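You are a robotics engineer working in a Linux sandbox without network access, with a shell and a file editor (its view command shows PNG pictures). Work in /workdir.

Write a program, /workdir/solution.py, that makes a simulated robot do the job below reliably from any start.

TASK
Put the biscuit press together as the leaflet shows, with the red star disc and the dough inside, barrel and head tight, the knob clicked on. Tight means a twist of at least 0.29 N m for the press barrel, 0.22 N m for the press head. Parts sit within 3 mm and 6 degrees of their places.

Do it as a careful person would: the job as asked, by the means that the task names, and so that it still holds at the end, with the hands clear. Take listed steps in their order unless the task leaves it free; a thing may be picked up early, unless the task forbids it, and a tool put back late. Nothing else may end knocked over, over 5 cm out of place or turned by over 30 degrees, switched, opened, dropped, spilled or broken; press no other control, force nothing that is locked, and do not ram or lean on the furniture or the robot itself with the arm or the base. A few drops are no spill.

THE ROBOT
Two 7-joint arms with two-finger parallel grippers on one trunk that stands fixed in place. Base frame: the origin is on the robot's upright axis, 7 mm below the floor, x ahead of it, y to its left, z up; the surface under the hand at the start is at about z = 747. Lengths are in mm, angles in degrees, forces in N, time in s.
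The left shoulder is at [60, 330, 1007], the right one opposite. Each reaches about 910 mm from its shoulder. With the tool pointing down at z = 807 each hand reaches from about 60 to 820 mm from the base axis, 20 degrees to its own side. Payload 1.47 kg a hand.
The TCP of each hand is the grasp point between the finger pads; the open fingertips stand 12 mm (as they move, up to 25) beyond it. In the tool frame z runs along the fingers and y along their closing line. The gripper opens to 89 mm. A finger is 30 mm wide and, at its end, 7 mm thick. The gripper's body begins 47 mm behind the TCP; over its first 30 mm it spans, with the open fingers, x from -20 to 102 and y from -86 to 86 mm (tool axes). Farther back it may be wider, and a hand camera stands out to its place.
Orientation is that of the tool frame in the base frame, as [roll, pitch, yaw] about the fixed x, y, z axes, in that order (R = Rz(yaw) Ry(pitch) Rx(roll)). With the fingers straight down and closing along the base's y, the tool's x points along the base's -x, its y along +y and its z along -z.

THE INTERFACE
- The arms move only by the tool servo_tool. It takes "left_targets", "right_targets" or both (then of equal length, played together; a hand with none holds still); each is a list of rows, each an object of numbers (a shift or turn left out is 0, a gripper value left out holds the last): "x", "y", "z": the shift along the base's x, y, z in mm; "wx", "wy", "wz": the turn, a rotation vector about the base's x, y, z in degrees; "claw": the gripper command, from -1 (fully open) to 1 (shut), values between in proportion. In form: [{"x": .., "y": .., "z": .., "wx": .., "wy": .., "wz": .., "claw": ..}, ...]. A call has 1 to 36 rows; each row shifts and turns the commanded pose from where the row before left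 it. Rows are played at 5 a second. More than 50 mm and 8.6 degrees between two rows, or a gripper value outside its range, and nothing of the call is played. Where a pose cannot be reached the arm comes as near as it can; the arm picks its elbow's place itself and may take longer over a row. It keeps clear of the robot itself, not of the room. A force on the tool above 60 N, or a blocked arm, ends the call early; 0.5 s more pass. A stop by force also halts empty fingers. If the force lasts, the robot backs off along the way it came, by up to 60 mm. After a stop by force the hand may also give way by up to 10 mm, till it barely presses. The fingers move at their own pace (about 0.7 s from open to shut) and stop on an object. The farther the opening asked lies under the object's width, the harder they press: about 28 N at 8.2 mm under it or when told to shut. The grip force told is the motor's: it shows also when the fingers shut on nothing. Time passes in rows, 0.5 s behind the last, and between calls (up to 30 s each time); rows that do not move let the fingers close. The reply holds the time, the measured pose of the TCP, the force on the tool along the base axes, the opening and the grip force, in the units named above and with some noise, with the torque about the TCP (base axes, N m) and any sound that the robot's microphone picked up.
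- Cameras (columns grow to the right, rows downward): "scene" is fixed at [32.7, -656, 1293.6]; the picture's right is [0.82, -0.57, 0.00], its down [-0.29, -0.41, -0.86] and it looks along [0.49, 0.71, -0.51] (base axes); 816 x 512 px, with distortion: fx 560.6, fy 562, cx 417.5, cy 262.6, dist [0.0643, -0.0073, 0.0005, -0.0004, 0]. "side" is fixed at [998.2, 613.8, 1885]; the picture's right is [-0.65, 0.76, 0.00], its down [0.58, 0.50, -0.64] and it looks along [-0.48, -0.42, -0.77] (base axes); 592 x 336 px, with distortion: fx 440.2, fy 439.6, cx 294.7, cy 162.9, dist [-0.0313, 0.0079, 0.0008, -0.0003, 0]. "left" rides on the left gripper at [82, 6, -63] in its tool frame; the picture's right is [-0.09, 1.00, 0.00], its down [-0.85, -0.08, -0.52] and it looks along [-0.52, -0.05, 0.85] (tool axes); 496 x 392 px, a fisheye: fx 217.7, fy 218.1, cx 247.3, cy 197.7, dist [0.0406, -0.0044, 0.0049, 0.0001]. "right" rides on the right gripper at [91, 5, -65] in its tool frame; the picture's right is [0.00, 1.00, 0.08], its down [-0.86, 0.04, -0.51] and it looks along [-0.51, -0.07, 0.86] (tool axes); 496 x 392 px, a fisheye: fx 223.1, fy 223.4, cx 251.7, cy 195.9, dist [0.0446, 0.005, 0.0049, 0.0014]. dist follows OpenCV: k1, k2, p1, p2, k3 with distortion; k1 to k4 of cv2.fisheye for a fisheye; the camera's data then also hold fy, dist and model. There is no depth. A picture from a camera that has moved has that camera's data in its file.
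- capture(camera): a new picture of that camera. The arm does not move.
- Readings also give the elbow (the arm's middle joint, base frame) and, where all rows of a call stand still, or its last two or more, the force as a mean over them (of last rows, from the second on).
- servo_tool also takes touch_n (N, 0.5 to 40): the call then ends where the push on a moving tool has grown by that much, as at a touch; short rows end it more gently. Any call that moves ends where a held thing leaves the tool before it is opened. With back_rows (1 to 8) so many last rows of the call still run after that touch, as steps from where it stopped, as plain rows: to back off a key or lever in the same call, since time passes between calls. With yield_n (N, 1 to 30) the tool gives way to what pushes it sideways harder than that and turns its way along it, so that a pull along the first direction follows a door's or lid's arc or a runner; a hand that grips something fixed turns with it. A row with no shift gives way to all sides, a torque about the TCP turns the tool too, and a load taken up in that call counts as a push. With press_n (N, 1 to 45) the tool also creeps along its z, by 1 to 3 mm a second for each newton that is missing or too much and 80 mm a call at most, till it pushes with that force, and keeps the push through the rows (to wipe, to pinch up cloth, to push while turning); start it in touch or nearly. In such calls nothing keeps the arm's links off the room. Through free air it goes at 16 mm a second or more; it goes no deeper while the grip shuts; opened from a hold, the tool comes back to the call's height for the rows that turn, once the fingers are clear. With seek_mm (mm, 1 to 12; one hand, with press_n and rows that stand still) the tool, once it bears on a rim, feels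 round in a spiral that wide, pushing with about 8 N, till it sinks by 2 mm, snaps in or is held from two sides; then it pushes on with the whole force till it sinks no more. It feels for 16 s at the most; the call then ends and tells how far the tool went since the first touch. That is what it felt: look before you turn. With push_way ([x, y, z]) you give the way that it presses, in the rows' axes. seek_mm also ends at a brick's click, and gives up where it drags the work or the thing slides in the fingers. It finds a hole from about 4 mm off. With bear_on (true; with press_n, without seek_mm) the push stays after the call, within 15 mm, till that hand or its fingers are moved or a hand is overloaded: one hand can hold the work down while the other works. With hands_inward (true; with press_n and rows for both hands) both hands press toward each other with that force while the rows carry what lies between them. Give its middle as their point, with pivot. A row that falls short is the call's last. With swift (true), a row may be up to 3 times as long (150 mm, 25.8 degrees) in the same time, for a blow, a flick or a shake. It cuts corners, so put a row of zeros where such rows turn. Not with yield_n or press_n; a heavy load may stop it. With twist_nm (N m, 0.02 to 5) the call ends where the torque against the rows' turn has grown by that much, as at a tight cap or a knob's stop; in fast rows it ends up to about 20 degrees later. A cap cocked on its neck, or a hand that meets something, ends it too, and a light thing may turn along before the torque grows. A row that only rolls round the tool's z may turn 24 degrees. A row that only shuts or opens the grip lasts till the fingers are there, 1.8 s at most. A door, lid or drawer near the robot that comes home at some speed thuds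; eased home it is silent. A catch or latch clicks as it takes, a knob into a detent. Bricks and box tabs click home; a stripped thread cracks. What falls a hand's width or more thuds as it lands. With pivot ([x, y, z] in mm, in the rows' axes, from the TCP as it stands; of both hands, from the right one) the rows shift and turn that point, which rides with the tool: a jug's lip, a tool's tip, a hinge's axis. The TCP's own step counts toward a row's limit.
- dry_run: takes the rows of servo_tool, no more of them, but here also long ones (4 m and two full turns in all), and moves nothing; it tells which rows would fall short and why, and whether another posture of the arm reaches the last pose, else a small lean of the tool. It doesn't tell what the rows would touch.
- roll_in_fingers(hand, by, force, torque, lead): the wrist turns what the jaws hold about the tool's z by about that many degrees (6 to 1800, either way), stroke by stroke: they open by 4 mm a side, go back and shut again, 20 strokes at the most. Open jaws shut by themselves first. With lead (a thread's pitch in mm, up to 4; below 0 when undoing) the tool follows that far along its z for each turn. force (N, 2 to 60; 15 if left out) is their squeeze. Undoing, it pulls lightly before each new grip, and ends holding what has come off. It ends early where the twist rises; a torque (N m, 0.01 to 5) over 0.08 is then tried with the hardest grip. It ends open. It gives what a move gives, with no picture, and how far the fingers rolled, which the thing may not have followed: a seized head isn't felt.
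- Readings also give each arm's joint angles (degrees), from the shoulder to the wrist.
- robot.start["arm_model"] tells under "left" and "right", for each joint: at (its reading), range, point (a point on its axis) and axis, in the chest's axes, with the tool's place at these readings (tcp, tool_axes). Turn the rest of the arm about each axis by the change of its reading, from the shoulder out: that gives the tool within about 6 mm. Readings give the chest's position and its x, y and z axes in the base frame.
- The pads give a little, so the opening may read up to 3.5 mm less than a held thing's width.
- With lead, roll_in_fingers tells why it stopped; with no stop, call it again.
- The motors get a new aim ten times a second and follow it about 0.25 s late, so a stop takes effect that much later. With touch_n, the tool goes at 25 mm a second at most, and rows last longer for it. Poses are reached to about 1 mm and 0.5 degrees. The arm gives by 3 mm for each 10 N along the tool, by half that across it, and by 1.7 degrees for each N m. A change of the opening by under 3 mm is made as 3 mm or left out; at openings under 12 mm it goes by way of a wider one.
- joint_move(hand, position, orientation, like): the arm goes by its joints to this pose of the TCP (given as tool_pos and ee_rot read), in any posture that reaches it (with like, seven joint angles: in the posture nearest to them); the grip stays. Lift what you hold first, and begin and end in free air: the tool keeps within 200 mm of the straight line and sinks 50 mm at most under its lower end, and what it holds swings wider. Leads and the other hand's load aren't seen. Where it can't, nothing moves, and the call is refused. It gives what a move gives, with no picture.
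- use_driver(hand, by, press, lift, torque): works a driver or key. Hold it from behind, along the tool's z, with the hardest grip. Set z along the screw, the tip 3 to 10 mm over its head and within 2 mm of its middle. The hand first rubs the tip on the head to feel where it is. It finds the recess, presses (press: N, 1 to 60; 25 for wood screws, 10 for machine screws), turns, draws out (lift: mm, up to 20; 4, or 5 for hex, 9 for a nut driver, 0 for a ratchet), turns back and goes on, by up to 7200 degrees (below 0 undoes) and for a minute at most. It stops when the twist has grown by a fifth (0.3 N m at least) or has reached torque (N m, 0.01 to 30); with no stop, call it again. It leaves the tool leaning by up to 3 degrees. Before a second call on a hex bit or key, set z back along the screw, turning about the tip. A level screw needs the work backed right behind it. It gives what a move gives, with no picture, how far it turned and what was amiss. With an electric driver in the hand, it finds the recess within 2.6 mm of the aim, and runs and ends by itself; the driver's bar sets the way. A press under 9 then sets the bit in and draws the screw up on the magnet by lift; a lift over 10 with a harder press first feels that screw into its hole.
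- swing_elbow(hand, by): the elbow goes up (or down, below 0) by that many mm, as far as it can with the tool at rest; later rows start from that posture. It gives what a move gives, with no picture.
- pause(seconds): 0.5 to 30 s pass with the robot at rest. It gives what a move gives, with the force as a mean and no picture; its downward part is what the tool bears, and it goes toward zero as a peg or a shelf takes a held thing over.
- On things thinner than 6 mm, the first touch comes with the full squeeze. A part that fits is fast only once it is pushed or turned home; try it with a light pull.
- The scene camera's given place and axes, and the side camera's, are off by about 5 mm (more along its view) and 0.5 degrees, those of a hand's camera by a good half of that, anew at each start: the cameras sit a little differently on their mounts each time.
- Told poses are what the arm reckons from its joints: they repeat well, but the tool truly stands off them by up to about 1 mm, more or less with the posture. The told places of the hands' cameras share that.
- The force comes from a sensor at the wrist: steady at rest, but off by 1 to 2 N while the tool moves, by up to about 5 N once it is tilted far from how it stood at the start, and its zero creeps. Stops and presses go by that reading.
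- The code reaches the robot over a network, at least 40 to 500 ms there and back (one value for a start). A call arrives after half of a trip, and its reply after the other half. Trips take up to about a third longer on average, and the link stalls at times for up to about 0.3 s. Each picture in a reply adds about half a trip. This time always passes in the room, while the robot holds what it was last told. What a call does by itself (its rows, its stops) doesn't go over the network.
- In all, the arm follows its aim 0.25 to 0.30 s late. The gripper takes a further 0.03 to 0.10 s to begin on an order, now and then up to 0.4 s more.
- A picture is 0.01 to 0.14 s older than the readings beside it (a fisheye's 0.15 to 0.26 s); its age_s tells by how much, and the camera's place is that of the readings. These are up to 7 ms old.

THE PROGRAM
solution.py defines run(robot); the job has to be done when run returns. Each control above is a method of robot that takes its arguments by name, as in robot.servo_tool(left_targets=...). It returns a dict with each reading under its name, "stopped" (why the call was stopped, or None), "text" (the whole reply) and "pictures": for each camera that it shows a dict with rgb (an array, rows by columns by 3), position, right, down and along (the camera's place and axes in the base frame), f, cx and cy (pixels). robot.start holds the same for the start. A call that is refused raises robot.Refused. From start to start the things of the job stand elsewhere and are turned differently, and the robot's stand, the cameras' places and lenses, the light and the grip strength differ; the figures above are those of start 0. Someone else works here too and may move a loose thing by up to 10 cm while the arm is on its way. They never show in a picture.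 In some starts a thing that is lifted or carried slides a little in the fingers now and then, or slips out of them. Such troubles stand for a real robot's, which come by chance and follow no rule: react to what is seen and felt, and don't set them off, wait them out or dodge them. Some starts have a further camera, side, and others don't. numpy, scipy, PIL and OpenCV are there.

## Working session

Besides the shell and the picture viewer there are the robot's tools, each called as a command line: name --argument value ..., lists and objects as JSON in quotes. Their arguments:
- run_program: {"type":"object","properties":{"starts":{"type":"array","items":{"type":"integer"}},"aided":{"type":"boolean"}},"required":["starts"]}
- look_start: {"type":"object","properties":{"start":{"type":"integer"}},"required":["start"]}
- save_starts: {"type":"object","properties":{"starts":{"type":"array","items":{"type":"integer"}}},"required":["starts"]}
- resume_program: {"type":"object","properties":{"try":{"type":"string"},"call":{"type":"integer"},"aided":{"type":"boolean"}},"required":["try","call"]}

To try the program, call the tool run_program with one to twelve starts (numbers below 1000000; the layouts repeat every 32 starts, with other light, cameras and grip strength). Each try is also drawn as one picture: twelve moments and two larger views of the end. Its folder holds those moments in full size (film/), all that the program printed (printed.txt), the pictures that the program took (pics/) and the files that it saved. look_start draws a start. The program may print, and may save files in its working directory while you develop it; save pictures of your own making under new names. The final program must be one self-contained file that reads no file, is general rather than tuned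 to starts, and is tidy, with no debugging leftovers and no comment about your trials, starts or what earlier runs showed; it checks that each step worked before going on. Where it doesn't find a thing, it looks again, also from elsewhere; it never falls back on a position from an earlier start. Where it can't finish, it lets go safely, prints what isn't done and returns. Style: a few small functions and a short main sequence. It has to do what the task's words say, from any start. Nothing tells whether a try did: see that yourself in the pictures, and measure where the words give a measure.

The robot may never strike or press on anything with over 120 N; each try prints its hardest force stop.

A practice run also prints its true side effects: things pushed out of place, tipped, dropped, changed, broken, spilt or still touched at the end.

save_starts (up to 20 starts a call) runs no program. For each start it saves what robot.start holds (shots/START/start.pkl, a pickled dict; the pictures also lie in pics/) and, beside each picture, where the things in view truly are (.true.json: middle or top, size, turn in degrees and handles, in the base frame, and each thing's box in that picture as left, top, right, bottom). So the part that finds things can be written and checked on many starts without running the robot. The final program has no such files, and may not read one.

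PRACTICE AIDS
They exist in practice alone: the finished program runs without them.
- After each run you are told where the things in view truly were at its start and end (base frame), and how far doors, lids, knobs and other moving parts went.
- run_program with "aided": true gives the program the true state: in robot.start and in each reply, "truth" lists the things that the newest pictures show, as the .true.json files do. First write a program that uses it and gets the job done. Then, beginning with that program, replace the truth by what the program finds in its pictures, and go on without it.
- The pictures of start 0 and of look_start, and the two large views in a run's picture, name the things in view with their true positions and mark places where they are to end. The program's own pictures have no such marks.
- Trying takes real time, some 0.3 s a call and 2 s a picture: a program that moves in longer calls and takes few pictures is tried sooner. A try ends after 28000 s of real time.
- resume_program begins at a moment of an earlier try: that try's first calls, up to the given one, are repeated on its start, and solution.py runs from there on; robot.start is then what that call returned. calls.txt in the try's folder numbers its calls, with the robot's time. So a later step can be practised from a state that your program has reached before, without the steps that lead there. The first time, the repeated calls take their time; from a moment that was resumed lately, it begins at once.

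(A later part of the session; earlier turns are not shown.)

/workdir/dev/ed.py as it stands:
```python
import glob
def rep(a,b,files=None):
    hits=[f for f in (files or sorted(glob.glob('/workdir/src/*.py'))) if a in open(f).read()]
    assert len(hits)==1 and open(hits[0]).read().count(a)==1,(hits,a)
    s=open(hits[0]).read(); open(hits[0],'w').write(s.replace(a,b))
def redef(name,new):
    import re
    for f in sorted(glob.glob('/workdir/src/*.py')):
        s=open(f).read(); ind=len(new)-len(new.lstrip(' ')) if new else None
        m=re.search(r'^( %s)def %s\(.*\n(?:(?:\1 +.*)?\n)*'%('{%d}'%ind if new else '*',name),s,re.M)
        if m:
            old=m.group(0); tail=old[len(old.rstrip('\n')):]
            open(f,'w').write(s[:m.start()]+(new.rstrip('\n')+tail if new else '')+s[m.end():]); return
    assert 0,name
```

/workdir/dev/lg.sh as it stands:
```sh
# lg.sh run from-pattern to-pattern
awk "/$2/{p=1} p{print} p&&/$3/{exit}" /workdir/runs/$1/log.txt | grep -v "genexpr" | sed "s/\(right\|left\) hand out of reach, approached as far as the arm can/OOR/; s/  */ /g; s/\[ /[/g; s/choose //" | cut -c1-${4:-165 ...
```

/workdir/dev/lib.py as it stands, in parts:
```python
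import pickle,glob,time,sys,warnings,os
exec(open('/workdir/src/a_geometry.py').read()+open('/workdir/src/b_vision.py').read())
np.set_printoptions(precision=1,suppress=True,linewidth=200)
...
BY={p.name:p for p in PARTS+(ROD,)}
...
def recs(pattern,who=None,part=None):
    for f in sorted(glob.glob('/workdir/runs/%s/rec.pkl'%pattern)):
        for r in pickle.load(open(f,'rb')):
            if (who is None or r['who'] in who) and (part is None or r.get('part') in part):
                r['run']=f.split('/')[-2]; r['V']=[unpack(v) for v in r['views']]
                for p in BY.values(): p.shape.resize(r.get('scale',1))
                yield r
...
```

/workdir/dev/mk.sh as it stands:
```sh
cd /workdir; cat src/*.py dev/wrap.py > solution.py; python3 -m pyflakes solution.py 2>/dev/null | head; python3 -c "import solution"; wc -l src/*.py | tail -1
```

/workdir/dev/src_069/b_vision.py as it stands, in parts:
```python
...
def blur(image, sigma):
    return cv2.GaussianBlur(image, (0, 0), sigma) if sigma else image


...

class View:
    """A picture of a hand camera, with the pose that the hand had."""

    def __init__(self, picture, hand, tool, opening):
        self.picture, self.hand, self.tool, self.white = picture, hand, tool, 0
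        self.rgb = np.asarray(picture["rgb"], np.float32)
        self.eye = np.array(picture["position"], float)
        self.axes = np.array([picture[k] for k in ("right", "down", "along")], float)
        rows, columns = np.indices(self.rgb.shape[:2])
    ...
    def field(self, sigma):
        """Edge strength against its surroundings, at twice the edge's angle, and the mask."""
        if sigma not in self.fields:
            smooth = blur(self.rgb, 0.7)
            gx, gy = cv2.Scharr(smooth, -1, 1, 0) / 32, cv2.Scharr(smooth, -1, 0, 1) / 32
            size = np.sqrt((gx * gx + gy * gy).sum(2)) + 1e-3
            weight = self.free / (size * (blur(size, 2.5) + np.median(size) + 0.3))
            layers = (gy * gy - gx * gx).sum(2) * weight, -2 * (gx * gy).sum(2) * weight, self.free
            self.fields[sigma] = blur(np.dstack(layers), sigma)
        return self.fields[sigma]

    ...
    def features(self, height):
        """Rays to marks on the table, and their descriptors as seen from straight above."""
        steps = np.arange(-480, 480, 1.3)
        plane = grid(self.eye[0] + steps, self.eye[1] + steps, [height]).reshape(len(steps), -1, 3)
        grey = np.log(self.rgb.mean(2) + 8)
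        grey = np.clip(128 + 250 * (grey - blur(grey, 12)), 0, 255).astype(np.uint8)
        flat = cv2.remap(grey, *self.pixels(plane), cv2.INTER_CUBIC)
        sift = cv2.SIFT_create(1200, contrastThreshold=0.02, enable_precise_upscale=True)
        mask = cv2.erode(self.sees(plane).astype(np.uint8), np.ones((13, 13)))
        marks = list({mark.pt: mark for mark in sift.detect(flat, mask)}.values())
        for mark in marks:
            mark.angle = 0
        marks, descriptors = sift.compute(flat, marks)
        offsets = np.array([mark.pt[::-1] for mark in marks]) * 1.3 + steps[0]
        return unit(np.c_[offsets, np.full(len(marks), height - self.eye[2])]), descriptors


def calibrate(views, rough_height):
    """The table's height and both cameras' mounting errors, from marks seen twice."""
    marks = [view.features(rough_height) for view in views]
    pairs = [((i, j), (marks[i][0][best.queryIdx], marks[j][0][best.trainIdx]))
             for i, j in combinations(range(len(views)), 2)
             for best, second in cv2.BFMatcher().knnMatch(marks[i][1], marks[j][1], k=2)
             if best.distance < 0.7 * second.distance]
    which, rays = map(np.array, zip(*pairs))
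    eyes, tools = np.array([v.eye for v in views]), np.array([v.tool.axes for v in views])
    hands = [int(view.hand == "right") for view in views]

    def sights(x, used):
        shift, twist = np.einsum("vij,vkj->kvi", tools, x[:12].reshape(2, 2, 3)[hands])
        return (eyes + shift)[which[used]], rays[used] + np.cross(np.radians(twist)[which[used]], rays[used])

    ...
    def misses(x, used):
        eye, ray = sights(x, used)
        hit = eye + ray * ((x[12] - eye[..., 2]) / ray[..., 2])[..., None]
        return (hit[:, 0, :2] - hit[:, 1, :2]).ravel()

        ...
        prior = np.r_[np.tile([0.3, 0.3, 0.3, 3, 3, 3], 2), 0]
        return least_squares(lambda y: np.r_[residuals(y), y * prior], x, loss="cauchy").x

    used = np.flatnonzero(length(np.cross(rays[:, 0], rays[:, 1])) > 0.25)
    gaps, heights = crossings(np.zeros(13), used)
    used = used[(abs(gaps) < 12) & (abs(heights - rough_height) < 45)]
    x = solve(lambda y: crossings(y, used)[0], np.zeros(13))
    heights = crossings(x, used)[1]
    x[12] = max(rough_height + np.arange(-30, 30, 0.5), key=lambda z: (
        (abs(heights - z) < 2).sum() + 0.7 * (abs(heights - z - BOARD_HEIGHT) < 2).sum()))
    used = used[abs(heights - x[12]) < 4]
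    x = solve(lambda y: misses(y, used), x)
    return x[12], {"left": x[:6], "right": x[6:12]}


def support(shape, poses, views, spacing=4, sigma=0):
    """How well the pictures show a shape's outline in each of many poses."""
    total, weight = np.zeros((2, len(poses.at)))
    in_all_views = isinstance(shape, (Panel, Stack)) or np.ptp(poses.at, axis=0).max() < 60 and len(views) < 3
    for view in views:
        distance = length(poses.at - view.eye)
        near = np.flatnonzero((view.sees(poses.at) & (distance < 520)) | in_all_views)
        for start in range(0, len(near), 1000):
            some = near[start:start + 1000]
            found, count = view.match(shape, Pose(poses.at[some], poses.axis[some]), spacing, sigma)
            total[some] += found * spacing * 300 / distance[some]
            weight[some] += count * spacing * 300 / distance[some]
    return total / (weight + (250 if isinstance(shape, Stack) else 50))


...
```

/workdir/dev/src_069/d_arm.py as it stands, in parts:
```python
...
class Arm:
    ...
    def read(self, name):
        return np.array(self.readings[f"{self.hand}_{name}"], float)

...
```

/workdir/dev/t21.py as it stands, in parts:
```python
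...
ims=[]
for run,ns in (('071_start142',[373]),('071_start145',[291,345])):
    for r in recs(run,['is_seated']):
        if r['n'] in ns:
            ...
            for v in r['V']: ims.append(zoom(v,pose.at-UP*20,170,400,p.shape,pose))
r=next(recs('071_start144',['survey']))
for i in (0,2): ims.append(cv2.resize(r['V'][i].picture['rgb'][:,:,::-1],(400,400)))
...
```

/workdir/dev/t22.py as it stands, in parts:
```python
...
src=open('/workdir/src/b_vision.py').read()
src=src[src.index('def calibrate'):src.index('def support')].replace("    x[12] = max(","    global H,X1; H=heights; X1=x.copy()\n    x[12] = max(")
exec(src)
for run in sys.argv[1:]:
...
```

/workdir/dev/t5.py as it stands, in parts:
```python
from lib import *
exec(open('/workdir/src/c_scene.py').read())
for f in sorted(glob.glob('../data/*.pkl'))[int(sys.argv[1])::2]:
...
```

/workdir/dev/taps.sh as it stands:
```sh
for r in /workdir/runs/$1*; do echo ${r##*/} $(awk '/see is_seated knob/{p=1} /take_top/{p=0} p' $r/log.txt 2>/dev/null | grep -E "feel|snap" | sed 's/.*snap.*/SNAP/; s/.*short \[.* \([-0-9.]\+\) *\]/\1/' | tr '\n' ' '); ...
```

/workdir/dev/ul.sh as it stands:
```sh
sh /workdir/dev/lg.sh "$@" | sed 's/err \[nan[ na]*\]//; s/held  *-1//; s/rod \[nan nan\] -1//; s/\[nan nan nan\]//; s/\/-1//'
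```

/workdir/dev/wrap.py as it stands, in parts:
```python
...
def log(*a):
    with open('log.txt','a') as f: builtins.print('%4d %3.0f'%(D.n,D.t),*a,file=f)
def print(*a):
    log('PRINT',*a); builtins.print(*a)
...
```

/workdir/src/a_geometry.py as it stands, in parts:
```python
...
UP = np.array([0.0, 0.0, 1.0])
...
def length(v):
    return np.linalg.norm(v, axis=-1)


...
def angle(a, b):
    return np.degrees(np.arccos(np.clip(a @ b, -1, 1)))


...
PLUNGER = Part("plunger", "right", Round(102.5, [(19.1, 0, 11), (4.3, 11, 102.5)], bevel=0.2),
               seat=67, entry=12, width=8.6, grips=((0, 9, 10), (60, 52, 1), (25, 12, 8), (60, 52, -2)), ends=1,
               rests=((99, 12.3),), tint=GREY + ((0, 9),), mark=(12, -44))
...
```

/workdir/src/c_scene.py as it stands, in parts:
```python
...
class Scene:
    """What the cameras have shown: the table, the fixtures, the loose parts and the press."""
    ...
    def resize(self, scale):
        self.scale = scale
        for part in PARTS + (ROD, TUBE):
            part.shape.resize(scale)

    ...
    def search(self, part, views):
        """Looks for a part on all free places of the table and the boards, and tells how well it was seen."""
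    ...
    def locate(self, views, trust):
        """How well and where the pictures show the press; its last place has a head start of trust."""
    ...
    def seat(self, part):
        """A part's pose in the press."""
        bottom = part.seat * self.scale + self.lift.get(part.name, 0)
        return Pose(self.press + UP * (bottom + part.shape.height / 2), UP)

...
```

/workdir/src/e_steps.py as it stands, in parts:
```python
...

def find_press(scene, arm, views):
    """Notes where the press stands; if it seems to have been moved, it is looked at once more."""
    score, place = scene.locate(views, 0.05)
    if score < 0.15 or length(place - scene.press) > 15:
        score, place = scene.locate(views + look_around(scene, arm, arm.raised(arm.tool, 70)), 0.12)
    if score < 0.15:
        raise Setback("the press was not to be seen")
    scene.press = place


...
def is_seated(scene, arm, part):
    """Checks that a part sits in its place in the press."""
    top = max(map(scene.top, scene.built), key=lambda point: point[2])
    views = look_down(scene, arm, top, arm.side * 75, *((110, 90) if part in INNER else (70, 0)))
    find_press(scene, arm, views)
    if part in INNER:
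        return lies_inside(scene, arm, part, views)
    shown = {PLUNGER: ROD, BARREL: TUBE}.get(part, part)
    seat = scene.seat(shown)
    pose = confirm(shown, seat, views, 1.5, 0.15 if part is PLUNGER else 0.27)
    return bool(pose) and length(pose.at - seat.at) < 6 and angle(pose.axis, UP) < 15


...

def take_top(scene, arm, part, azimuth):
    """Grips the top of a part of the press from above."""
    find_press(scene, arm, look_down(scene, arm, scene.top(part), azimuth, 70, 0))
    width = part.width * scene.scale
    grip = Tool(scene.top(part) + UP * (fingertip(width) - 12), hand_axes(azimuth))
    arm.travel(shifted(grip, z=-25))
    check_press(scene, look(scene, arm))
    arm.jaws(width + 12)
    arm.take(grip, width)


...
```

```bash
cd /workdir/dev && nproc && cat > t23.py <<'EOF'
from lib import *
base=open('/workdir/src/b_vision.py').read()
base=base[base.index('class View'):base.index('def support')].replace("    x[12] = max(","    global H,X1; H=heights; X1=x.copy()\n    x[12] = max(").replace("    return x[12], {","    global RES; RES=length(misses(x,used).reshape(-1,2))\n    return x[12], {")
def variant(step=1.3,n=1200,ratio=.7,guide=0,pre=0,ct=0.02):
    s=base.replace('1.3','%g'%step).replace('1200','%d'%n).replace('0.7 * second','%g * second'%ratio).replace('contrastThreshold=0.02','contrastThreshold=%g'%ct)
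    if pre: s=s.replace('(grey - blur(grey, 12))','(blur(grey,%g) - blur(grey, 12))'%pre)
    if guide:
        s=s.replace("height - self.eye[2])]), descriptors","height - self.eye[2])]), descriptors, offsets+self.eye[:2]")
        s=s.replace("for best, second in cv2.BFMatcher().knnMatch(marks[i][1], marks[j][1], k=2)","for best, second in filter(lambda m:len(m)==2,cv2.BFMatcher().knnMatch(marks[i][1], marks[j][1], k=2,mask=(cdist(marks[i][2],marks[j][2])<%g).astype(np.uint8)))"%guide)
    exec(s,globals())
from scipy.spatial.distance import cdist
R=[next(recs(run,['survey'])) for run in ('071_start144','071_start145','071_start146','069_start133','071_start140')]
for kw in eval(sys.argv[1]):
    variant(**kw); print(kw)
    for r in R:
        t=time.time(); V=[View(v.picture,v.hand,v.tool,89) for v in r['V']]
        tz,err=calibrate(V,740)
        print('  ',r['run'][-3:],'%.1f'%tz,len(H),(abs(H-tz)<2).sum(),(RES<1.5).sum(),err['left'][:3],err['left'][3:]*10,err['right'][:3],err['right'][3:]*10,'%.0fs'%(time.time()-t))
EOF
python3 t23.py "[{},dict(guide=60),dict(guide=60,pre=1),dict(guide=60,step=2),dict(guide=60,n=4000,step=2,ct=.01)]"
```

```text
2
{}
   144 748.3 333 54 35 [ 4.1 -0.8  0.7] [ 1.  -0.2  3. ] [ 0.4 -0.1 -1. ] [-2.  -0.1  0.1] 3s
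   145 730.1 777 260 216 [ 1.9  3.8 -2.7] [ 0.8 -1.4  0.1] [-2.4  2.2  2.2] [-1.6 -3.6 -0.6] 3s
   146 733.7 682 182 166 [-0.1  3.8  0. ] [-3.5 -2.4  2.6] [ 6.7 -0.2 -5.6] [ 1.4 -0.   1.3] 3s
   133 739.6 558 138 139 [ 0.5  0.3 -0.3] [ 2.9  2.  -1.2] [-4.   3.   2.4] [ 1.4 -1.4  1.2] 3s
   140 735.9 1967 1272 1235 [-0.2  0.   1.4] [-3.5 -0.6 -1.1] [ 3.3 -0.2  3.3] [ 2.1 -2.   2.4] 3s
{'guide': 60}
   144 746.6 864 88 53 [ 4.5 -0.9  1.8] [ 1.1 -0.7  2.5] [ 0.4  0.1 -0.6] [-1.6 -0.  -0.9] 3s
   145 729.7 1471 315 257 [ 1.6  3.5 -2.1] [ 0.4 -1.1 -0.2] [-2.3  2.1  2.5] [-1.6 -3.5 -0.8] 3s
   146 733.5 1425 246 204 [0.3 3.9 0.1] [-3.2 -2.9  2.7] [ 6.7  0.1 -5.5] [1.7 0.  1.5] 3s
   133 739.8 1372 223 192 [ 0.3  0.3 -0.5] [ 2.9  2.2 -1.2] [-4.   3.   2.3] [ 1.4 -1.2  1.1] 3s
   140 735.8 2641 1454 1363 [-0.2  0.   1.4] [-3.5 -0.4 -1. ] [ 2.6 -0.2  3. ] [ 2.  -0.6  2.5] 4s
{'guide': 60, 'pre': 1}
   144 745.9 3067 1523 1209 [ 2.7 -1.2  1.7] [1.2 1.8 3. ] [ 1.5  0.5 -0.5] [-1.4 -1.1 -0.4] 3s
   145 730.1 5198 2253 1675 [ 1.9  3.8 -2.5] [ 1.2 -1.8 -0.1] [-2.4  2.2  2. ] [-1.6 -3.4 -1.1] 3s
   146 733.7 4299 2301 1879 [ 0.2  3.3 -0.1] [-4.  -2.5  2.6] [ 7.1  0.1 -5.6] [ 1.6 -0.5  1.6] 3s
   133 739.0 5608 3141 2717 [ 0.2  0.  -0.3] [ 2.7  2.6 -1.4] [-4.   3.5  2.4] [ 1.9 -1.1  0.9] 3s
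   140 735.8 4657 2442 2287 [-0.3 -0.   1.3] [-3.6 -0.3 -0.8] [ 2.1 -0.7  3. ] [ 1.3 -0.6  2.1] 3s
{'guide': 60, 'step': 2}
   144 745.8 2670 1216 931 [ 3.  -1.   1.6] [1.5 1.4 3.1] [ 1.2  0.6 -0.6] [-1.2 -0.4 -0.2] 2s
   145 730.2 3856 1783 1241 [ 2.   3.8 -2.2] [ 1.  -1.9 -0.2] [-2.2  2.   2. ] [-1.9 -3.7 -1.1] 2s
   146 733.8 3668 1963 1612 [ 0.1  3.5 -0.3] [-3.7 -2.3  2.6] [ 7.2  0.2 -5.5] [ 1.8 -0.8  1.7] 2s
   133 739.1 4496 2619 2189 [ 0.2  0.2 -0.2] [ 2.8  2.4 -1.4] [-4.   3.3  2.2] [ 1.7 -1.   0.7] 2s
   140 735.8 5429 3413 3040 [-0.3  0.1  1.3] [-3.5 -0.3 -0.7] [ 2.  -0.5  2.8] [ 1.4 -0.6  2.5] 2s
{'guide': 60, 'n': 4000, 'step': 2, 'ct': 0.01}
   144 746.0 6378 3390 2460 [ 3.1 -1.4  1.7] [0.9 1.1 2.9] [ 1.3  0.6 -0.6] [-1.2 -0.6 -0.3] 3s
   145 730.1 6914 3325 2125 [ 1.9  3.8 -2.3] [ 1.1 -1.8 -0.2] [-2.3  1.9  2.1] [-2.  -3.6 -1.2] 3s
   146 733.8 6575 3646 2773 [ 0.3  3.5 -0.3] [-3.8 -2.4  2.7] [ 7.2  0.2 -5.4] [ 1.8 -0.8  1.8] 3s
   133 739.1 9920 5858 4571 [ 0.2  0.1 -0.3] [ 2.7  2.5 -1.4] [-4.1  3.2  2.1] [ 1.5 -0.9  0.7] 3s
   140 735.8 8605 5214 4432 [-0.4  0.1  1.2] [-3.5 -0.2 -0.6] [ 1.7 -0.7  3. ] [ 1.2 -0.3  2.4] 3s
```

```bash
cd /workdir/dev && python3 t23.py "[dict(pre=1),dict(pre=1.2,n=2000)]"; cat > t24.py <<'EOF'
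from lib import *
# press locate quality versus edge blur
g=globals(); exec(open('/workdir/src/c_scene.py').read(),g)
base=open('/workdir/src/b_vision.py').read(); base=base[base.index('class View'):base.index('def calibrate')]
for s0 in (.7,1,1.3):
  exec(base.replace('smooth = blur(self.rgb, 0.7)','smooth = blur(self.rgb, %g)'%s0),g); out=[]
  for r in recs('071_start145',['press']):
    if r['by'] not in('is_seated','<lambda>','find_press','take_top','hover') or len(r['V'])<2: continue
    S=Scene.__new__(Scene); S.built=[BY[n] if n!='plunger' else PLUNGER for n in r['built']]; S.lift=r['lift']; S.press=r['press']; S.table=r['table']; S.resize(r['scale'])
    sc,at=S.locate(r['V'],.05); out.append('%d %.2f %s'%(r['n'],sc,at[:2]-[421,51.5]))
  print(s0,r['scale'],' | '.join(out))
EOF
python3 t24.py
```

```text
{'pre': 1}
   144 746.0 2055 1259 1036 [ 2.7 -1.   1.6] [1.4 1.8 3.1] [ 1.6  0.4 -0.5] [-1.5 -1.1 -0.5] 3s
   145 730.0 3829 1888 1495 [ 2.   3.9 -2.4] [ 1.2 -1.9 -0.1] [-2.5  2.2  2. ] [-1.6 -3.2 -1.1] 3s
   146 733.7 3151 1986 1690 [ 0.2  3.3 -0.2] [-4.1 -2.4  2.6] [ 7.   0.1 -5.6] [ 1.6 -0.4  1.6] 3s
   133 739.1 4377 2795 2454 [ 0.2  0.  -0.4] [ 2.7  2.6 -1.4] [-4.   3.5  2.3] [ 2.  -1.   0.9] 3s
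   140 735.8 3645 2138 2085 [-0.2 -0.1  1.4] [-3.7 -0.4 -0.9] [ 2.1 -0.7  2.9] [ 1.2 -0.8  2. ] 3s
{'pre': 1.2, 'n': 2000}
   144 746.0 2489 1473 1222 [ 2.8 -1.5  1.7] [0.8 1.6 3. ] [ 1.6  0.4 -0.5] [-1.4 -1.1 -0.6] 3s
   145 729.9 3441 1667 1309 [ 2.   4.1 -2.5] [ 1.5 -1.8 -0.1] [-2.3  2.3  2.2] [-1.3 -3.5 -1.2] 3s
   146 733.7 3086 1860 1569 [ 0.2  3.3 -0.2] [-4.1 -2.4  2.5] [ 7.1 -0.  -5.5] [ 1.4 -0.7  1.7] 3s
   133 738.9 4025 2469 2234 [ 0.4  0.  -0.2] [ 2.7  2.3 -1.3] [-4.   3.5  2.4] [ 1.9 -1.1  0.9] 4s
   140 735.7 3151 1830 1762 [-0.2 -0.1  1.4] [-3.8 -0.4 -0.9] [ 2.1 -0.9  2.9] [ 1.  -0.8  2. ] 3s
0.7 1.0 87 0.59 [-1.  12.2] | 101 0.45 [-0.7 11.7] | 131 0.48 [ 0.1 11.5] | 145 0.44 [-0.4 10.9] | 173 0.51 [0.5 9.7] | 194 0.42 [-0.   2.2] | 216 0.38 [-0.7  2. ] | 291 0.26 [-1.7  4.6] | 315 0.37 [0.1 0.8] | 345 0.28 [-2.3  4.5] | 372 0.39 [0.5 1.1] | 386 0.38 [0.9 0.6] | 416 0.23 [ 0.4 -0.6] | 430 0.24 [ 0.2 -0.4] | 453 0.34 [0.1 2.8] | 471 0.21 [-2.  3.] | 495 0.28 [-0.4  0.1] | 579 0.21 [ 0.1 -0.2] | 604 0.21 [-0.1  0.1] | 619 0.24 [-0.1  0.3] | 627 0.24 [-1.6  0.9] | 668 0.25 [-1.3 -0.9] | 685 0.26 [-1.3 -0.2] | 700 0.25 [-0.5  0. ] | 724 0.24 [-2.4  2.5]
1 1.0 87 0.59 [-0.9 12.1] | 101 0.45 [-0.6 11.7] | 131 0.48 [ 0.2 11.4] | 145 0.44 [-0.4 10.9] | 173 0.51 [0.5 9.7] | 194 0.42 [-0.   2.4] | 216 0.38 [-0.7  2. ] | 291 0.26 [-1.8  4.6] | 315 0.37 [0.1 0.9] | 345 0.28 [-2.3  4.5] | 372 0.39 [0.5 1.1] | 386 0.38 [0.8 0.6] | 416 0.23 [ 0.4 -0.6] | 430 0.24 [ 0.3 -0.4] | 453 0.34 [0.1 2.9] | 471 0.21 [-2.  3.] | 495 0.28 [-0.3  0.1] | 579 0.21 [ 0.1 -0.1] | 604 0.21 [-0.1  0.1] | 619 0.24 [-0.   0.3] | 627 0.24 [-1.6  0.9] | 668 0.24 [-1.3 -0.9] | 685 0.26 [-1.2 -0.1] | 700 0.25 [-0.5  0.1] | 724 0.24 [-2.4  2.6]
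1.3 1.0 87 0.59 [-0.9 12.1] | 101 0.45 [-0.6 11.7] | 131 0.48 [ 0.2 11.5] | 145 0.44 [-0.4 11. ] | 173 0.51 [0.5 9.7] | 194 0.42 [-0.   2.4] | 216 0.38 [-0.7  2. ] | 291 0.26 [-1.7  4.5] | 315 0.37 [0.1 0.8] | 345 0.28 [-2.3  4.5] | 372 0.39 [0.5 1.1] | 386 0.38 [0.8 0.5] | 416 0.23 [ 0.4 -0.6] | 430 0.24 [ 0.3 -0.4] | 453 0.34 [0.1 2.9] | 471 0.21 [-2.  3.] | 495 0.28 [-0.4  0.1] | 579 0.21 [ 0.1 -0.1] | 604 0.21 [-0.1  0.1] | 619 0.24 [-0.   0.3] | 627 0.24 [-1.6  0.9] | 668 0.25 [-1.3 -0.7] | 685 0.26 [-1.2 -0.2] | 700 0.25 [-0.5  0.1] | 724 0.24 [-2.4  2.5]
```

```bash
cd /workdir/dev && cat > t25.py <<'EOF'
import re,glob,numpy as np
rows={}
for f in sorted(glob.glob('/workdir/runs/0[567]*/log.txt')):
    if int(f.split('/')[-2][:3])<51: continue
    for l in open(f):
        m=re.search(r'(\d+) +\d+ +(see|UNSEEN) is_seated (.*) s (\S+) oc (\S+) d \[(.*?)\] err \[(.*?)\] tilt (\d+)',l)
        if m:
            d=np.array(m[6].split(),float); e=np.array(m[7].split(),float)
            rows.setdefault(m[3],[]).append((float(m[4]),np.hypot(*d[:2]),d[2],int(m[8]),np.linalg.norm(e),f.split('/')[-2].replace('_start',':')+'@'+m[1]))
for p,R in rows.items():
    s=np.array([r[0] for r in R]); print(p,len(R),np.percentile(s,[10,50]))
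    print('   ',' | '.join('%.2f xy%.1f z%.1f t%d e%.0f %s'%r for r in sorted(R) if r[0]<{'plunger':.24}.get(p,.36) or r[1]>3.5 or abs(r[2])>3.5 or r[3]>8))
EOF
python3 t25.py
```

```text
barrel 154 [0.45  0.705]
    -0.08 xy0.0 z0.0 t0 e171 051:75@203 | -0.07 xy0.0 z0.0 t0 e123 051:75@285 | -0.06 xy0.0 z0.0 t0 enan 069:137@398 | -0.04 xy0.0 z0.0 t0 e169 052:95@240 | -0.03 xy0.0 z0.0 t0 e235 052:79@196 | -0.03 xy0.0 z0.0 t0 e369 051:82@198 | -0.03 xy0.0 z0.0 t0 e382 051:82@241 | -0.01 xy0.0 z0.0 t0 e335 052:66@180 | -0.00 xy0.0 z0.0 t0 enan 066:121@199 | 0.01 xy0.0 z0.0 t0 e311 051:88@176 | 0.01 xy0.0 z0.0 t0 enan 069:137@230 | 0.01 xy0.0 z0.0 t0 enan 069:137@271 | 0.02 xy0.0 z0.0 t0 e100 051:77@306 | 0.03 xy0.0 z0.0 t0 enan 069:137@315 | 0.04 xy0.0 z0.0 t0 enan 069:138@289 | 0.45 xy4.1 z0.7 t4 enan 071:145@345 | 0.45 xy5.2 z3.0 t5 enan 071:145@291 | 0.48 xy4.0 z1.4 t6 e5 063:99@344 | 0.54 xy3.5 z0.5 t9 enan 071:148@310 | 0.59 xy2.7 z-0.8 t9 enan 066:129@354 | 0.59 xy3.6 z-0.3 t9 enan 066:124@383 | 0.62 xy2.4 z-1.6 t9 e3 054:71@303 | 0.65 xy4.0 z-1.3 t9 e4 052:80@353 | 0.66 xy3.9 z-0.4 t10 enan 066:123@321 | 0.68 xy3.9 z0.8 t10 e3 068:123@326 | 0.72 xy4.8 z2.4 t7 e5 054:57@330 | 0.76 xy2.3 z-0.4 t9 enan 066:120@282
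plunger 70 [0.27 0.37]
    -0.11 xy0.0 z0.0 t0 e164 063:78@365 | 0.21 xy0.4 z1.0 t0 e2 063:78@422 | 0.27 xy0.6 z-6.1 t0 enan 071:142@373 | 0.34 xy0.9 z-4.0 t0 e6 063:84@514
head 139 [0.458 0.64 ]
    0.06 xy0.0 z0.0 t0 e303 052:79@518 | 0.08 xy0.0 z0.0 t0 e214 052:66@486 | 0.08 xy0.0 z0.0 t0 enan 071:141@458 | 0.10 xy0.0 z0.0 t0 e224 065:119@512 | 0.42 xy0.0 z4.3 t4 enan 071:145@579 | 0.45 xy1.6 z5.6 t0 e1 052:66@692 | 0.80 xy2.1 z-3.8 t0 e3 052:91@446
collar 70 [0.48 0.59]
    -0.06 xy0.0 z0.0 t0 e149 052:94@615 | -0.06 xy0.0 z0.0 t0 e237 063:96@886 | 0.06 xy0.0 z0.0 t0 e391 051:86@625 | 0.46 xy1.0 z3.8 t0 enan 071:145@619
knob 136 [0.745 0.845]
    -0.04 xy0.0 z0.0 t0 enan 069:133@631 | -0.02 xy0.0 z0.0 t0 e246 068:123@765 | -0.01 xy0.0 z0.0 t0 enan 066:127@764 | -0.00 xy0.0 z0.0 t0 enan 066:127@634 | 0.04 xy0.0 z0.0 t0 e234 063:96@993 | 0.69 xy2.5 z3.6 t0 enan 071:145@724
```

```bash
cd /workdir/dev && cat > p19.py <<'EOF'
from ed import *
rep("(grey - blur(grey, 12))","(blur(grey, 1) - blur(grey, 12))")
rep("length(pose.at - seat.at) < 6 and angle(pose.axis, UP) < 15","length(pose.at - seat.at) < 9.5 and angle(pose.axis, UP) < 18")
rep("0.15 if part is PLUNGER else 0.27","0.12 if part is PLUNGER else 0.25")
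EOF
python3 p19.py && cd .. && sh dev/mk.sh; sh dev/taps.sh 071; for s in 140 148; do sh dev/ul.sh 071_start$s "check_hold knob" "is_seated knob" | cut -c1-120; done; grep -h "END real" runs/071*/log.txt | tr '\n' ' '
```

```text
 1491 total
071_start140 29.5 SNAP 28.4
071_start141 28.8 28.5 SNAP 27.4
071_start142
071_start144
071_start145 29.4 SNAP 28.2
071_start146 28.2 SNAP 27.1
071_start147 30.4 SNAP 29.1
071_start148 27.7 SNAP 26.7
 636 1022 see check_hold knob s 0.61 oc 0.00 d [-1.6 1.3 -0.7]  tilt 0
 636 1022 see check_hold knob s 0.61 oc 0.00 d [-1.6 1.3 -0.7]  tilt 0
 636 1022 see check_hold knob s 0.61 oc 0.00 d [-1.6 1.3 -0.7]  tilt 0
 636 1022 press hover 1 0.26 d [0.4 0.1]  
 637 1026 feel True short [0.2 0.7 20.2] 
 641 1032 feel True short [0.3 0. 9.3] 
 650 1042 press is_seated 2 0.34 d [0.2 0.4]  
 650 1042 see is_seated knob s 0.80 oc 0.00 d [-1.2 0.6 -1.4]  tilt 0
 654 985 see check_hold knob s 0.75 oc 0.00 d [-0.4 -1.4 0.9]  tilt 6
 654 985 see check_hold knob s 0.76 oc 0.00 d [-0.3 -1.6 1.1]  tilt 6
 654 985 see check_hold knob s 0.46 oc 0.00 d [2.3 -7.9 5.6]  tilt 0
 654 985 press hover 1 0.25 d [-0.2 1.5]  
 657 990 feel True short [-0.4 0.3 29.9] 
 660 994 feel True short [-0. 0. 29.7] 
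 662 997 feel True short [0.6 0.2 29.7] 
 664 1000 feel True short [-0.7 -0.1 29.9] 
 666 1002 feel True short [0.4 -0.1 30. ] 
 668 1005 feel True short [-0.3 0.2 29.5] 
 670 1008 feel True short [0.3 -0.1 29.3] 
 672 1011 feel True short [-0.2 -0.1 29.3] 
 674 1014 feel True short [0.4 0. 29.5] 
 676 1016 feel True short [0.1 -0. 29.8] 
 678 1019 feel True short [-0.3 -0.2 29.8] 
 680 1022 feel True short [0.2 -0. 29.7] 
 682 1025 feel True short [0.1 0.1 29. ] 
 684 1028 feel True short [-0.4 0.7 28.8] 
 686 1031 feel True short [0.2 -0.2 20.7] 
 690 1036 feel True short [-0.4 0.2 9.3] 
 700 1047 press is_seated 2 0.30 d [0.9 -0.2]  
 700 1047 see is_seated knob s 0.92 oc 0.00 d [-0.5 0.6 -2. ]  tilt 0
 690 1105 END real 1656  804 1412 END real 1825 1193 1894 END real 1838  280 433 END real 502  727 1112 END real 1648  676 1016 END real 1418  776 1253 END real 1712  739 1103 END real 1550 
```

run_program --starts '[149,150,151,152,153,154,155,156]'

```text
start 149: the program ran to its end; ended at 1280 s after 727 calls; force stops 0; side effects: none; picture: runs/072_start149/film.png
truly, at the start (base frame, mm): press foot ring middle [554.0, -5.0, 753.0], turned -115.0 degrees; star disc middle [283.0, 249.0, 770.0], turned 84.0 degrees; sealing ring middle [371.0, 209.0, 768.0], turned 117.0 degrees; dough log middle [470.0, 136.0, 766.0], turned 86.0 degrees; plunger middle [458.0, -450.0, 791.0], turned 10.0 degrees; stop collar middle [508.0, -444.0, 747.0], turned 53.0 degrees; press barrel middle [381.0, 374.0, 772.0], turned 96.0 degrees; press head middle [318.0, -374.0, 748.0], turned 110.0 degrees; plunger knob middle [575.0, -202.0, 769.0], turned 174.0 degrees; diamond disc middle [290.0, 195.0, 770.0], turned -85.0 degrees; disc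 stand middle [369.0, 258.0, 754.0], turned -85.0 degrees; flower disc middle [281.0, 307.0, 770.0], turned -85.0 degrees; plunger stand middle [457.0, -241.0, 752.0], turned -82.0 degrees; biscuit press leaflet middle [729.0, -56.0, 872.0], turned -85.0 degrees
truly, at the end (base frame, mm): press foot ring middle [440.0, -4.0, 753.0], turned -124.0 degrees; star disc middle [440.0, -3.0, 752.0], turned 57.0 degrees; sealing ring middle [440.0, -4.0, 756.0], turned 100.0 degrees; dough log middle [441.0, -3.0, 781.0], turned 89.0 degrees; plunger middle [439.0, -4.0, 860.0], turned 9.0 degrees; stop collar middle [439.0, -5.0, 875.0], turned 52.0 degrees; press barrel middle [440.0, -4.0, 809.0], turned -52.0 degrees; press head middle [440.0, -4.0, 858.0], turned 30.0 degrees; plunger knob middle [439.0, -4.0, 916.0], turned -179.0 degrees; flower disc middle [281.0, 307.0, 770.0], turned -85.0 degrees; disc stand middle [369.0, 258.0, 754.0], turned -85.0 degrees; plunger stand middle [457.0, -241.0, 752.0], turned -82.0 degrees; diamond disc middle [291.0, 195.0, 770.0], turned -85.0 degrees
set the barrel on: its other end has to go down
The barrel took a twist of 0.49 N m.
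The head took a twist of 0.42 N m.
The press is put together.

start 150: the program ran to its end; ended at 1264 s after 727 calls; force stops 0; side effects: none; picture: runs/072_start150/film.png
truly, at the start (base frame, mm): press foot ring middle [691.0, 5.0, 749.0], turned -109.0 degrees; star disc middle [527.0, 263.0, 764.0], turned -93.0 degrees; sealing ring middle [600.0, 204.0, 763.0], turned -98.0 degrees; dough log middle [608.0, 112.0, 761.0], turned -131.0 degrees; plunger middle [565.0, -359.0, 801.0], turned 151.0 degrees; stop collar middle [668.0, -351.0, 743.0], turned -55.0 degrees; press barrel middle [610.0, 285.0, 772.0], turned -71.0 degrees; press head middle [595.0, -415.0, 759.0], turned 158.0 degrees; plunger knob middle [364.0, -333.0, 749.0], turned -5.0 degrees; diamond disc middle [521.0, 206.0, 764.0], turned -98.0 degrees; plunger stand middle [510.0, -406.0, 748.0], turned -114.0 degrees; flower disc middle [536.0, 319.0, 764.0], turned -98.0 degrees; disc stand middle [611.0, 251.0, 749.0], turned -98.0 degrees
truly, at the end (base frame, mm): press foot ring middle [504.0, -8.0, 749.0], turned -167.0 degrees; star disc middle [504.0, -8.0, 748.0], turned -54.0 degrees; sealing ring middle [504.0, -8.0, 751.0], turned -105.0 degrees; dough log middle [503.0, -7.0, 776.0], turned -123.0 degrees; plunger middle [504.0, -7.0, 853.0], turned 151.0 degrees; stop collar middle [504.0, -8.0, 867.0], turned -16.0 degrees; press barrel middle [504.0, -8.0, 803.0], turned 89.0 degrees; press head middle [504.0, -8.0, 851.0], turned 167.0 degrees; plunger knob middle [504.0, -7.0, 907.0], turned -54.0 degrees; flower disc middle [536.0, 319.0, 764.0], turned -98.0 degrees; plunger stand middle [510.0, -406.0, 748.0], turned -114.0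 degrees; diamond disc middle [521.0, 206.0, 764.0], turned -98.0 degrees; disc stand middle [611.0, 251.0, 749.0], turned -98.0 degrees
set the barrel on: its other end has to go down
The barrel took a twist of 0.45 N m.
The head took a twist of 0.39 N m.
The press is put together.

start 151: the program ran to its end; ended at 1196 s after 746 calls; force stops 0; side effects: none; picture: runs/072_start151/film.png
truly, at the start (base frame, mm): press foot ring middle [443.0, -198.0, 762.0], turned 174.0 degrees; star disc middle [408.0, 221.0, 778.0], turned -96.0 degrees; sealing ring middle [485.0, 179.0, 777.0], turned -83.0 degrees; dough log middle [686.0, 190.0, 766.0], turned 96.0 degrees; plunger middle [628.0, -354.0, 801.0], turned -28.0 degrees; stop collar middle [452.0, -341.0, 772.0], turned -112.0 degrees; press barrel middle [570.0, 304.0, 786.0], turned -17.0 degrees; press head middle [580.0, -535.0, 766.0], turned 76.0 degrees; plunger knob middle [328.0, -273.0, 762.0], turned -134.0 degrees; diamond disc middle [413.0, 162.0, 778.0], turned -85.0 degrees; disc stand middle [492.0, 226.0, 762.0], turned -85.0 degrees; flower disc middle [404.0, 278.0, 778.0], turned -85.0 degrees; plunger stand middle [454.0, -419.0, 761.0], turned -109.0 degrees; biscuit press leaflet middle [773.0, -79.0, 881.0], turned -88.0 degrees
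truly, at the end (base frame, mm): press foot ring middle [402.0, -133.0, 762.0], turned 165.0 degrees; star disc middle [403.0, -134.0, 761.0], turned -117.0 degrees; sealing ring middle [402.0, -133.0, 765.0], turned -87.0 degrees; dough log middle [401.0, -134.0, 790.0], turned 96.0 degrees; plunger middle [402.0, -133.0, 870.0], turned -34.0 degrees; stop collar middle [402.0, -134.0, 886.0], turned -94.0 degrees; press barrel middle [402.0, -133.0, 819.0], turned -32.0 degrees; press head middle [402.0, -133.0, 869.0], turned -92.0 degrees; plunger knob middle [402.0, -133.0, 927.0], turned -164.0 degrees; flower disc middle [404.0, 279.0, 778.0], turned -86.0 degrees; plunger stand middle [454.0, -419.0, 761.0], turned -109.0 degrees; diamond disc middle [413.0, 162.0, 778.0], turned -86.0 degrees; disc stand middle [491.0, 227.0, 762.0], turned -86.0 degrees
stand the foot ring up: it was not where it had been
set the barrel on: its other end has to go down
The barrel took a twist of 0.64 N m.
The head took a twist of 0.50 N m.
The press is put together.

start 152: the program ran to its end; ended at 1443 s after 680 calls; force stops 0; side effects: none; picture: runs/072_start152/film.png
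truly, at the start (base frame, mm): press foot ring middle [504.0, 33.0, 755.0], turned -126.0 degrees; star disc middle [461.0, 263.0, 771.0], turned -80.0 degrees; sealing ring middle [542.0, 221.0, 770.0], turned -105.0 degrees; dough log middle [715.0, 134.0, 768.0], turned -41.0 degrees; plunger middle [704.0, -358.0, 808.0], turned -157.0 degrees; stop collar middle [632.0, -235.0, 765.0], turned 108.0 degrees; press barrel middle [596.0, 283.0, 779.0], turned -158.0 degrees; press head middle [600.0, -396.0, 766.0], turned 60.0 degrees; plunger knob middle [551.0, -257.0, 771.0], turned 67.0 degrees; diamond disc middle [464.0, 202.0, 771.0], turned -85.0 degrees; flower disc middle [454.0, 320.0, 771.0], turned -85.0 degrees; plunger stand middle [573.0, -310.0, 754.0], turned -85.0 degrees; disc stand middle [542.0, 268.0, 756.0], turned -85.0 degrees
truly, at the end (base frame, mm): press foot ring middle [513.0, 18.0, 755.0], turned -127.0 degrees; star disc middle [514.0, 18.0, 755.0], turned -98.0 degrees; sealing ring middle [514.0, 19.0, 758.0], turned -93.0 degrees; dough log middle [514.0, 19.0, 783.0], turned -138.0 degrees; plunger middle [514.0, 18.0, 860.0], turned -157.0 degrees; stop collar middle [514.0, 18.0, 874.0], turned 108.0 degrees; press barrel middle [513.0, 18.0, 810.0], turned 174.0 degrees; press head middle [513.0, 18.0, 858.0], turned 179.0 degrees; plunger knob middle [514.0, 18.0, 914.0], turned 70.0 degrees; flower disc middle [454.0, 320.0, 771.0], turned -85.0 degrees; diamond disc middle [464.0, 202.0, 771.0], turned -85.0 degrees; disc stand middle [542.0, 268.0, 756.0], turned -85.0 degrees; plunger stand middle [573.0, -310.0, 754.0], turned -85.0 degrees
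look at the star disc: it lay askew
The barrel took a twist of 0.52 N m.
The head took a twist of 0.34 N m.
The press is put together.

start 153: the program ran to its end; ended at 1543 s after 993 calls; force stops 0; side effects: none; picture: runs/072_start153/film.png
truly, at the start (base frame, mm): press foot ring middle [407.0, -39.0, 757.0], turned 74.0 degrees; star disc middle [456.0, 386.0, 774.0], turned 40.0 degrees; sealing ring middle [524.0, 317.0, 773.0], turned -104.0 degrees; dough log middle [611.0, 390.0, 785.0], turned -144.0 degrees; plunger middle [440.0, -265.0, 808.0], turned 130.0 degrees; stop collar middle [632.0, -355.0, 752.0], turned -52.0 degrees; press barrel middle [708.0, 379.0, 775.0], turned -67.0 degrees; press head middle [594.0, -238.0, 767.0], turned -6.0 degrees; plunger knob middle [370.0, -310.0, 773.0], turned 30.0 degrees; plunger stand middle [502.0, -261.0, 756.0], turned -101.0 degrees; diamond disc middle [442.0, 327.0, 774.0], turned -104.0 degrees; disc stand middle [540.0, 363.0, 759.0], turned -104.0 degrees; flower disc middle [469.0, 439.0, 774.0], turned -104.0 degrees
truly, at the end (base frame, mm): press foot ring middle [412.0, -46.0, 757.0], turned 76.0 degrees; star disc middle [411.0, -47.0, 757.0], turned 42.0 degrees; sealing ring middle [412.0, -47.0, 760.0], turned -104.0 degrees; dough log middle [411.0, -47.0, 784.0], turned -134.0 degrees; plunger middle [412.0, -47.0, 859.0], turned 130.0 degrees; stop collar middle [632.0, -355.0, 752.0], turned -52.0 degrees; press barrel middle [412.0, -46.0, 811.0], turned 155.0 degrees; press head middle [593.0, -239.0, 767.0], turned -5.0 degrees; plunger knob middle [370.0, -310.0, 773.0], turned 30.0 degrees; diamond disc middle [442.0, 327.0,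 774.0], turned -104.0 degrees; flower disc middle [469.0, 439.0, 774.0], turned -104.0 degrees; disc stand middle [540.0, 363.0, 759.0], turned -104.0 degrees; plunger stand middle [502.0, -261.0, 756.0], turned -101.0 degrees
set the barrel on: its other end has to go down
The barrel took a twist of 0.46 N m.
the head: it slipped from the fingers
screw the head tight: the fingers did not get round it
screw the head tight: the fingers did not get round it
screw the head tight: the fingers did not get round it
screw the head tight: the fingers did not get round it
screw the head tight: the fingers did not get round it
screw the head tight: the fingers did not get round it
screw the head tight: the fingers did not get round it
screw the head tight: the fingers did not get round it
screw the head tight: the fingers did not get round it
screw the head tight: the fingers did not get round it
screw the head tight: the fingers did not get round it
screw the head tight: the fingers did not get round it
screw the head tight: the fingers did not get round it
screw the head tight: the fingers did not get round it
Stopped, as 14 attempts failed. Not done: screw the head tight, put the collar on, click the knob on, check the press.

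start 154: the program ran to its end; ended at 1266 s after 699 calls; force stops 0; side effects: none; picture: runs/072_start154/film.png
truly, at the start (base frame, mm): press foot ring middle [564.0, 66.0, 744.0], turned 150.0 degrees; star disc middle [372.0, 352.0, 760.0], turned 106.0 degrees; sealing ring middle [450.0, 314.0, 759.0], turned -122.0 degrees; dough log middle [661.0, 370.0, 757.0], turned 110.0 degrees; plunger middle [416.0, -124.0, 797.0], turned -24.0 degrees; stop collar middle [524.0, -162.0, 754.0], turned -141.0 degrees; press barrel middle [688.0, 297.0, 753.0], turned -146.0 degrees; press head middle [594.0, -290.0, 750.0], turned 5.0 degrees; plunger knob middle [639.0, -230.0, 760.0], turned -145.0 degrees; diamond disc middle [372.0, 295.0, 760.0], turned -85.0 degrees; plunger stand middle [522.0, -180.0, 743.0], turned -95.0 degrees; flower disc middle [362.0, 406.0, 760.0], turned -85.0 degrees; disc stand middle [451.0, 358.0, 745.0], turned -85.0 degrees
truly, at the end (base frame, mm): press foot ring middle [428.0, 3.0, 744.0], turned 143.0 degrees; star disc middle [427.0, 2.0, 744.0], turned 80.0 degrees; sealing ring middle [427.0, 2.0, 747.0], turned -167.0 degrees; dough log middle [427.0, 3.0, 772.0], turned 53.0 degrees; plunger middle [428.0, 2.0, 849.0], turned -24.0 degrees; stop collar middle [428.0, 2.0, 864.0], turned -148.0 degrees; press barrel middle [428.0, 3.0, 799.0], turned -120.0 degrees; press head middle [428.0, 3.0, 847.0], turned 13.0 degrees; plunger knob middle [428.0, 2.0, 903.0], turned -154.0 degrees; flower disc middle [362.0, 406.0, 760.0], turned -85.0 degrees; diamond disc middle [372.0, 295.0, 760.0], turned -85.0 degrees; disc stand middle [451.0, 358.0, 745.0], turned -85.0 degrees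; plunger stand middle [522.0, -180.0, 743.0], turned -95.0 degrees
The barrel took a twist of 0.46 N m.
The head took a twist of 0.34 N m.
The press is put together.

start 155: the program ran to its end; ended at 1096 s after 699 calls; force stops 0; side effects: none; picture: runs/072_start155/film.png
truly, at the start (base frame, mm): press foot ring middle [488.0, -50.0, 759.0], turned 119.0 degrees; star disc middle [466.0, 276.0, 776.0], turned -111.0 degrees; sealing ring middle [523.0, 203.0, 774.0], turned 79.0 degrees; dough log middle [646.0, 238.0, 786.0], turned 100.0 degrees; plunger middle [485.0, -286.0, 795.0], turned 47.0 degrees; stop collar middle [329.0, -331.0, 753.0], turned -42.0 degrees; press barrel middle [649.0, 110.0, 778.0], turned 17.0 degrees; press head middle [500.0, -533.0, 769.0], turned -127.0 degrees; plunger knob middle [330.0, -269.0, 759.0], turned 156.0 degrees; diamond disc middle [442.0, 226.0, 776.0], turned -112.0 degrees; plunger stand middle [467.0, -464.0, 758.0], turned -103.0 degrees; disc stand middle [543.0, 248.0, 760.0], turned -112.0 degrees; flower disc middle [485.0, 334.0, 776.0], turned -112.0 degrees
truly, at the end (base frame, mm): press foot ring middle [490.0, -60.0, 759.0], turned 121.0 degrees; star disc middle [490.0, -61.0, 758.0], turned -104.0 degrees; sealing ring middle [490.0, -61.0, 762.0], turned 75.0 degrees; dough log middle [491.0, -61.0, 785.0], turned 56.0 degrees; plunger middle [489.0, -60.0, 860.0], turned 46.0 degrees; stop collar middle [490.0, -60.0, 874.0], turned -56.0 degrees; press barrel middle [490.0, -60.0, 812.0], turned 167.0 degrees; press head middle [490.0, -60.0, 858.0], turned -25.0 degrees; plunger knob middle [489.0, -60.0, 912.0], turned 157.0 degrees; flower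 disc middle [485.0, 334.0, 776.0], turned -112.0 degrees; diamond disc middle [442.0, 226.0, 776.0], turned -112.0 degrees; plunger stand middle [467.0, -464.0, 758.0], turned -103.0 degrees; disc stand middle [543.0, 248.0, 760.0], turned -112.0 degrees
set the barrel on: its other end has to go down
The barrel took a twist of 0.45 N m.
The head took a twist of 0.44 N m.
The press is put together.

start 156: the program ran to its end; ended at 1354 s after 876 calls; force stops 0; side effects: none; picture: runs/072_start156/film.png
truly, at the start (base frame, mm): press foot ring middle [580.0, 101.0, 758.0], turned 14.0 degrees; star disc middle [362.0, 321.0, 774.0], turned 125.0 degrees; sealing ring middle [457.0, 311.0, 773.0], turned 115.0 degrees; dough log middle [444.0, 199.0, 771.0], turned 16.0 degrees; plunger middle [513.0, -291.0, 809.0], turned 168.0 degrees; stop collar middle [407.0, -277.0, 767.0], turned 50.0 degrees; press barrel middle [518.0, 400.0, 782.0], turned -152.0 degrees; press head middle [651.0, -329.0, 753.0], turned 2.0 degrees; plunger knob middle [570.0, -187.0, 758.0], turned 47.0 degrees; plunger stand middle [477.0, -299.0, 757.0], turned -98.0 degrees; diamond disc middle [383.0, 270.0, 774.0], turned -67.0 degrees; flower disc middle [338.0, 375.0, 774.0], turned -67.0 degrees; disc stand middle [442.0, 357.0, 759.0], turned -67.0 degrees; biscuit press leaflet middle [815.0, 7.0, 878.0], turned -95.0 degrees
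truly, at the end (base frame, mm): press foot ring middle [420.0, -3.0, 758.0], turned 8.0 degrees; star disc middle [420.0, -4.0, 757.0], turned 92.0 degrees; sealing ring middle [420.0, -3.0, 761.0], turned 126.0 degrees; dough log middle [419.0, -3.0, 785.0], turned 24.0 degrees; plunger middle [420.0, -4.0, 860.0], turned 164.0 degrees; stop collar middle [420.0, -3.0, 874.0], turned 13.0 degrees; press barrel middle [420.0, -3.0, 812.0], turned -68.0 degrees; press head middle [420.0, -3.0, 858.0], turned 143.0 degrees; plunger knob middle [420.0, -4.0, 913.0], turned 66.0 degrees; flower disc middle [338.0, 375.0, 774.0], turned -67.0 degrees; diamond disc middle [383.0, 270.0, 774.0], turned -67.0 degrees; disc stand middle [442.0, 357.0, 759.0], turned -67.0 degrees; plunger stand middle [477.0, -299.0, 757.0], turned -98.0 degrees
stand the foot ring up: it was not where it had been
the sealing ring: it slipped from the fingers
put the sealing ring in: it was not in its place
set the barrel on: its other end has to go down
The barrel took a twist of 0.45 N m.
the head: it slipped from the fingers
set the head on: it was not in its place
The head took a twist of 0.34 N m.
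The press is put together.
```

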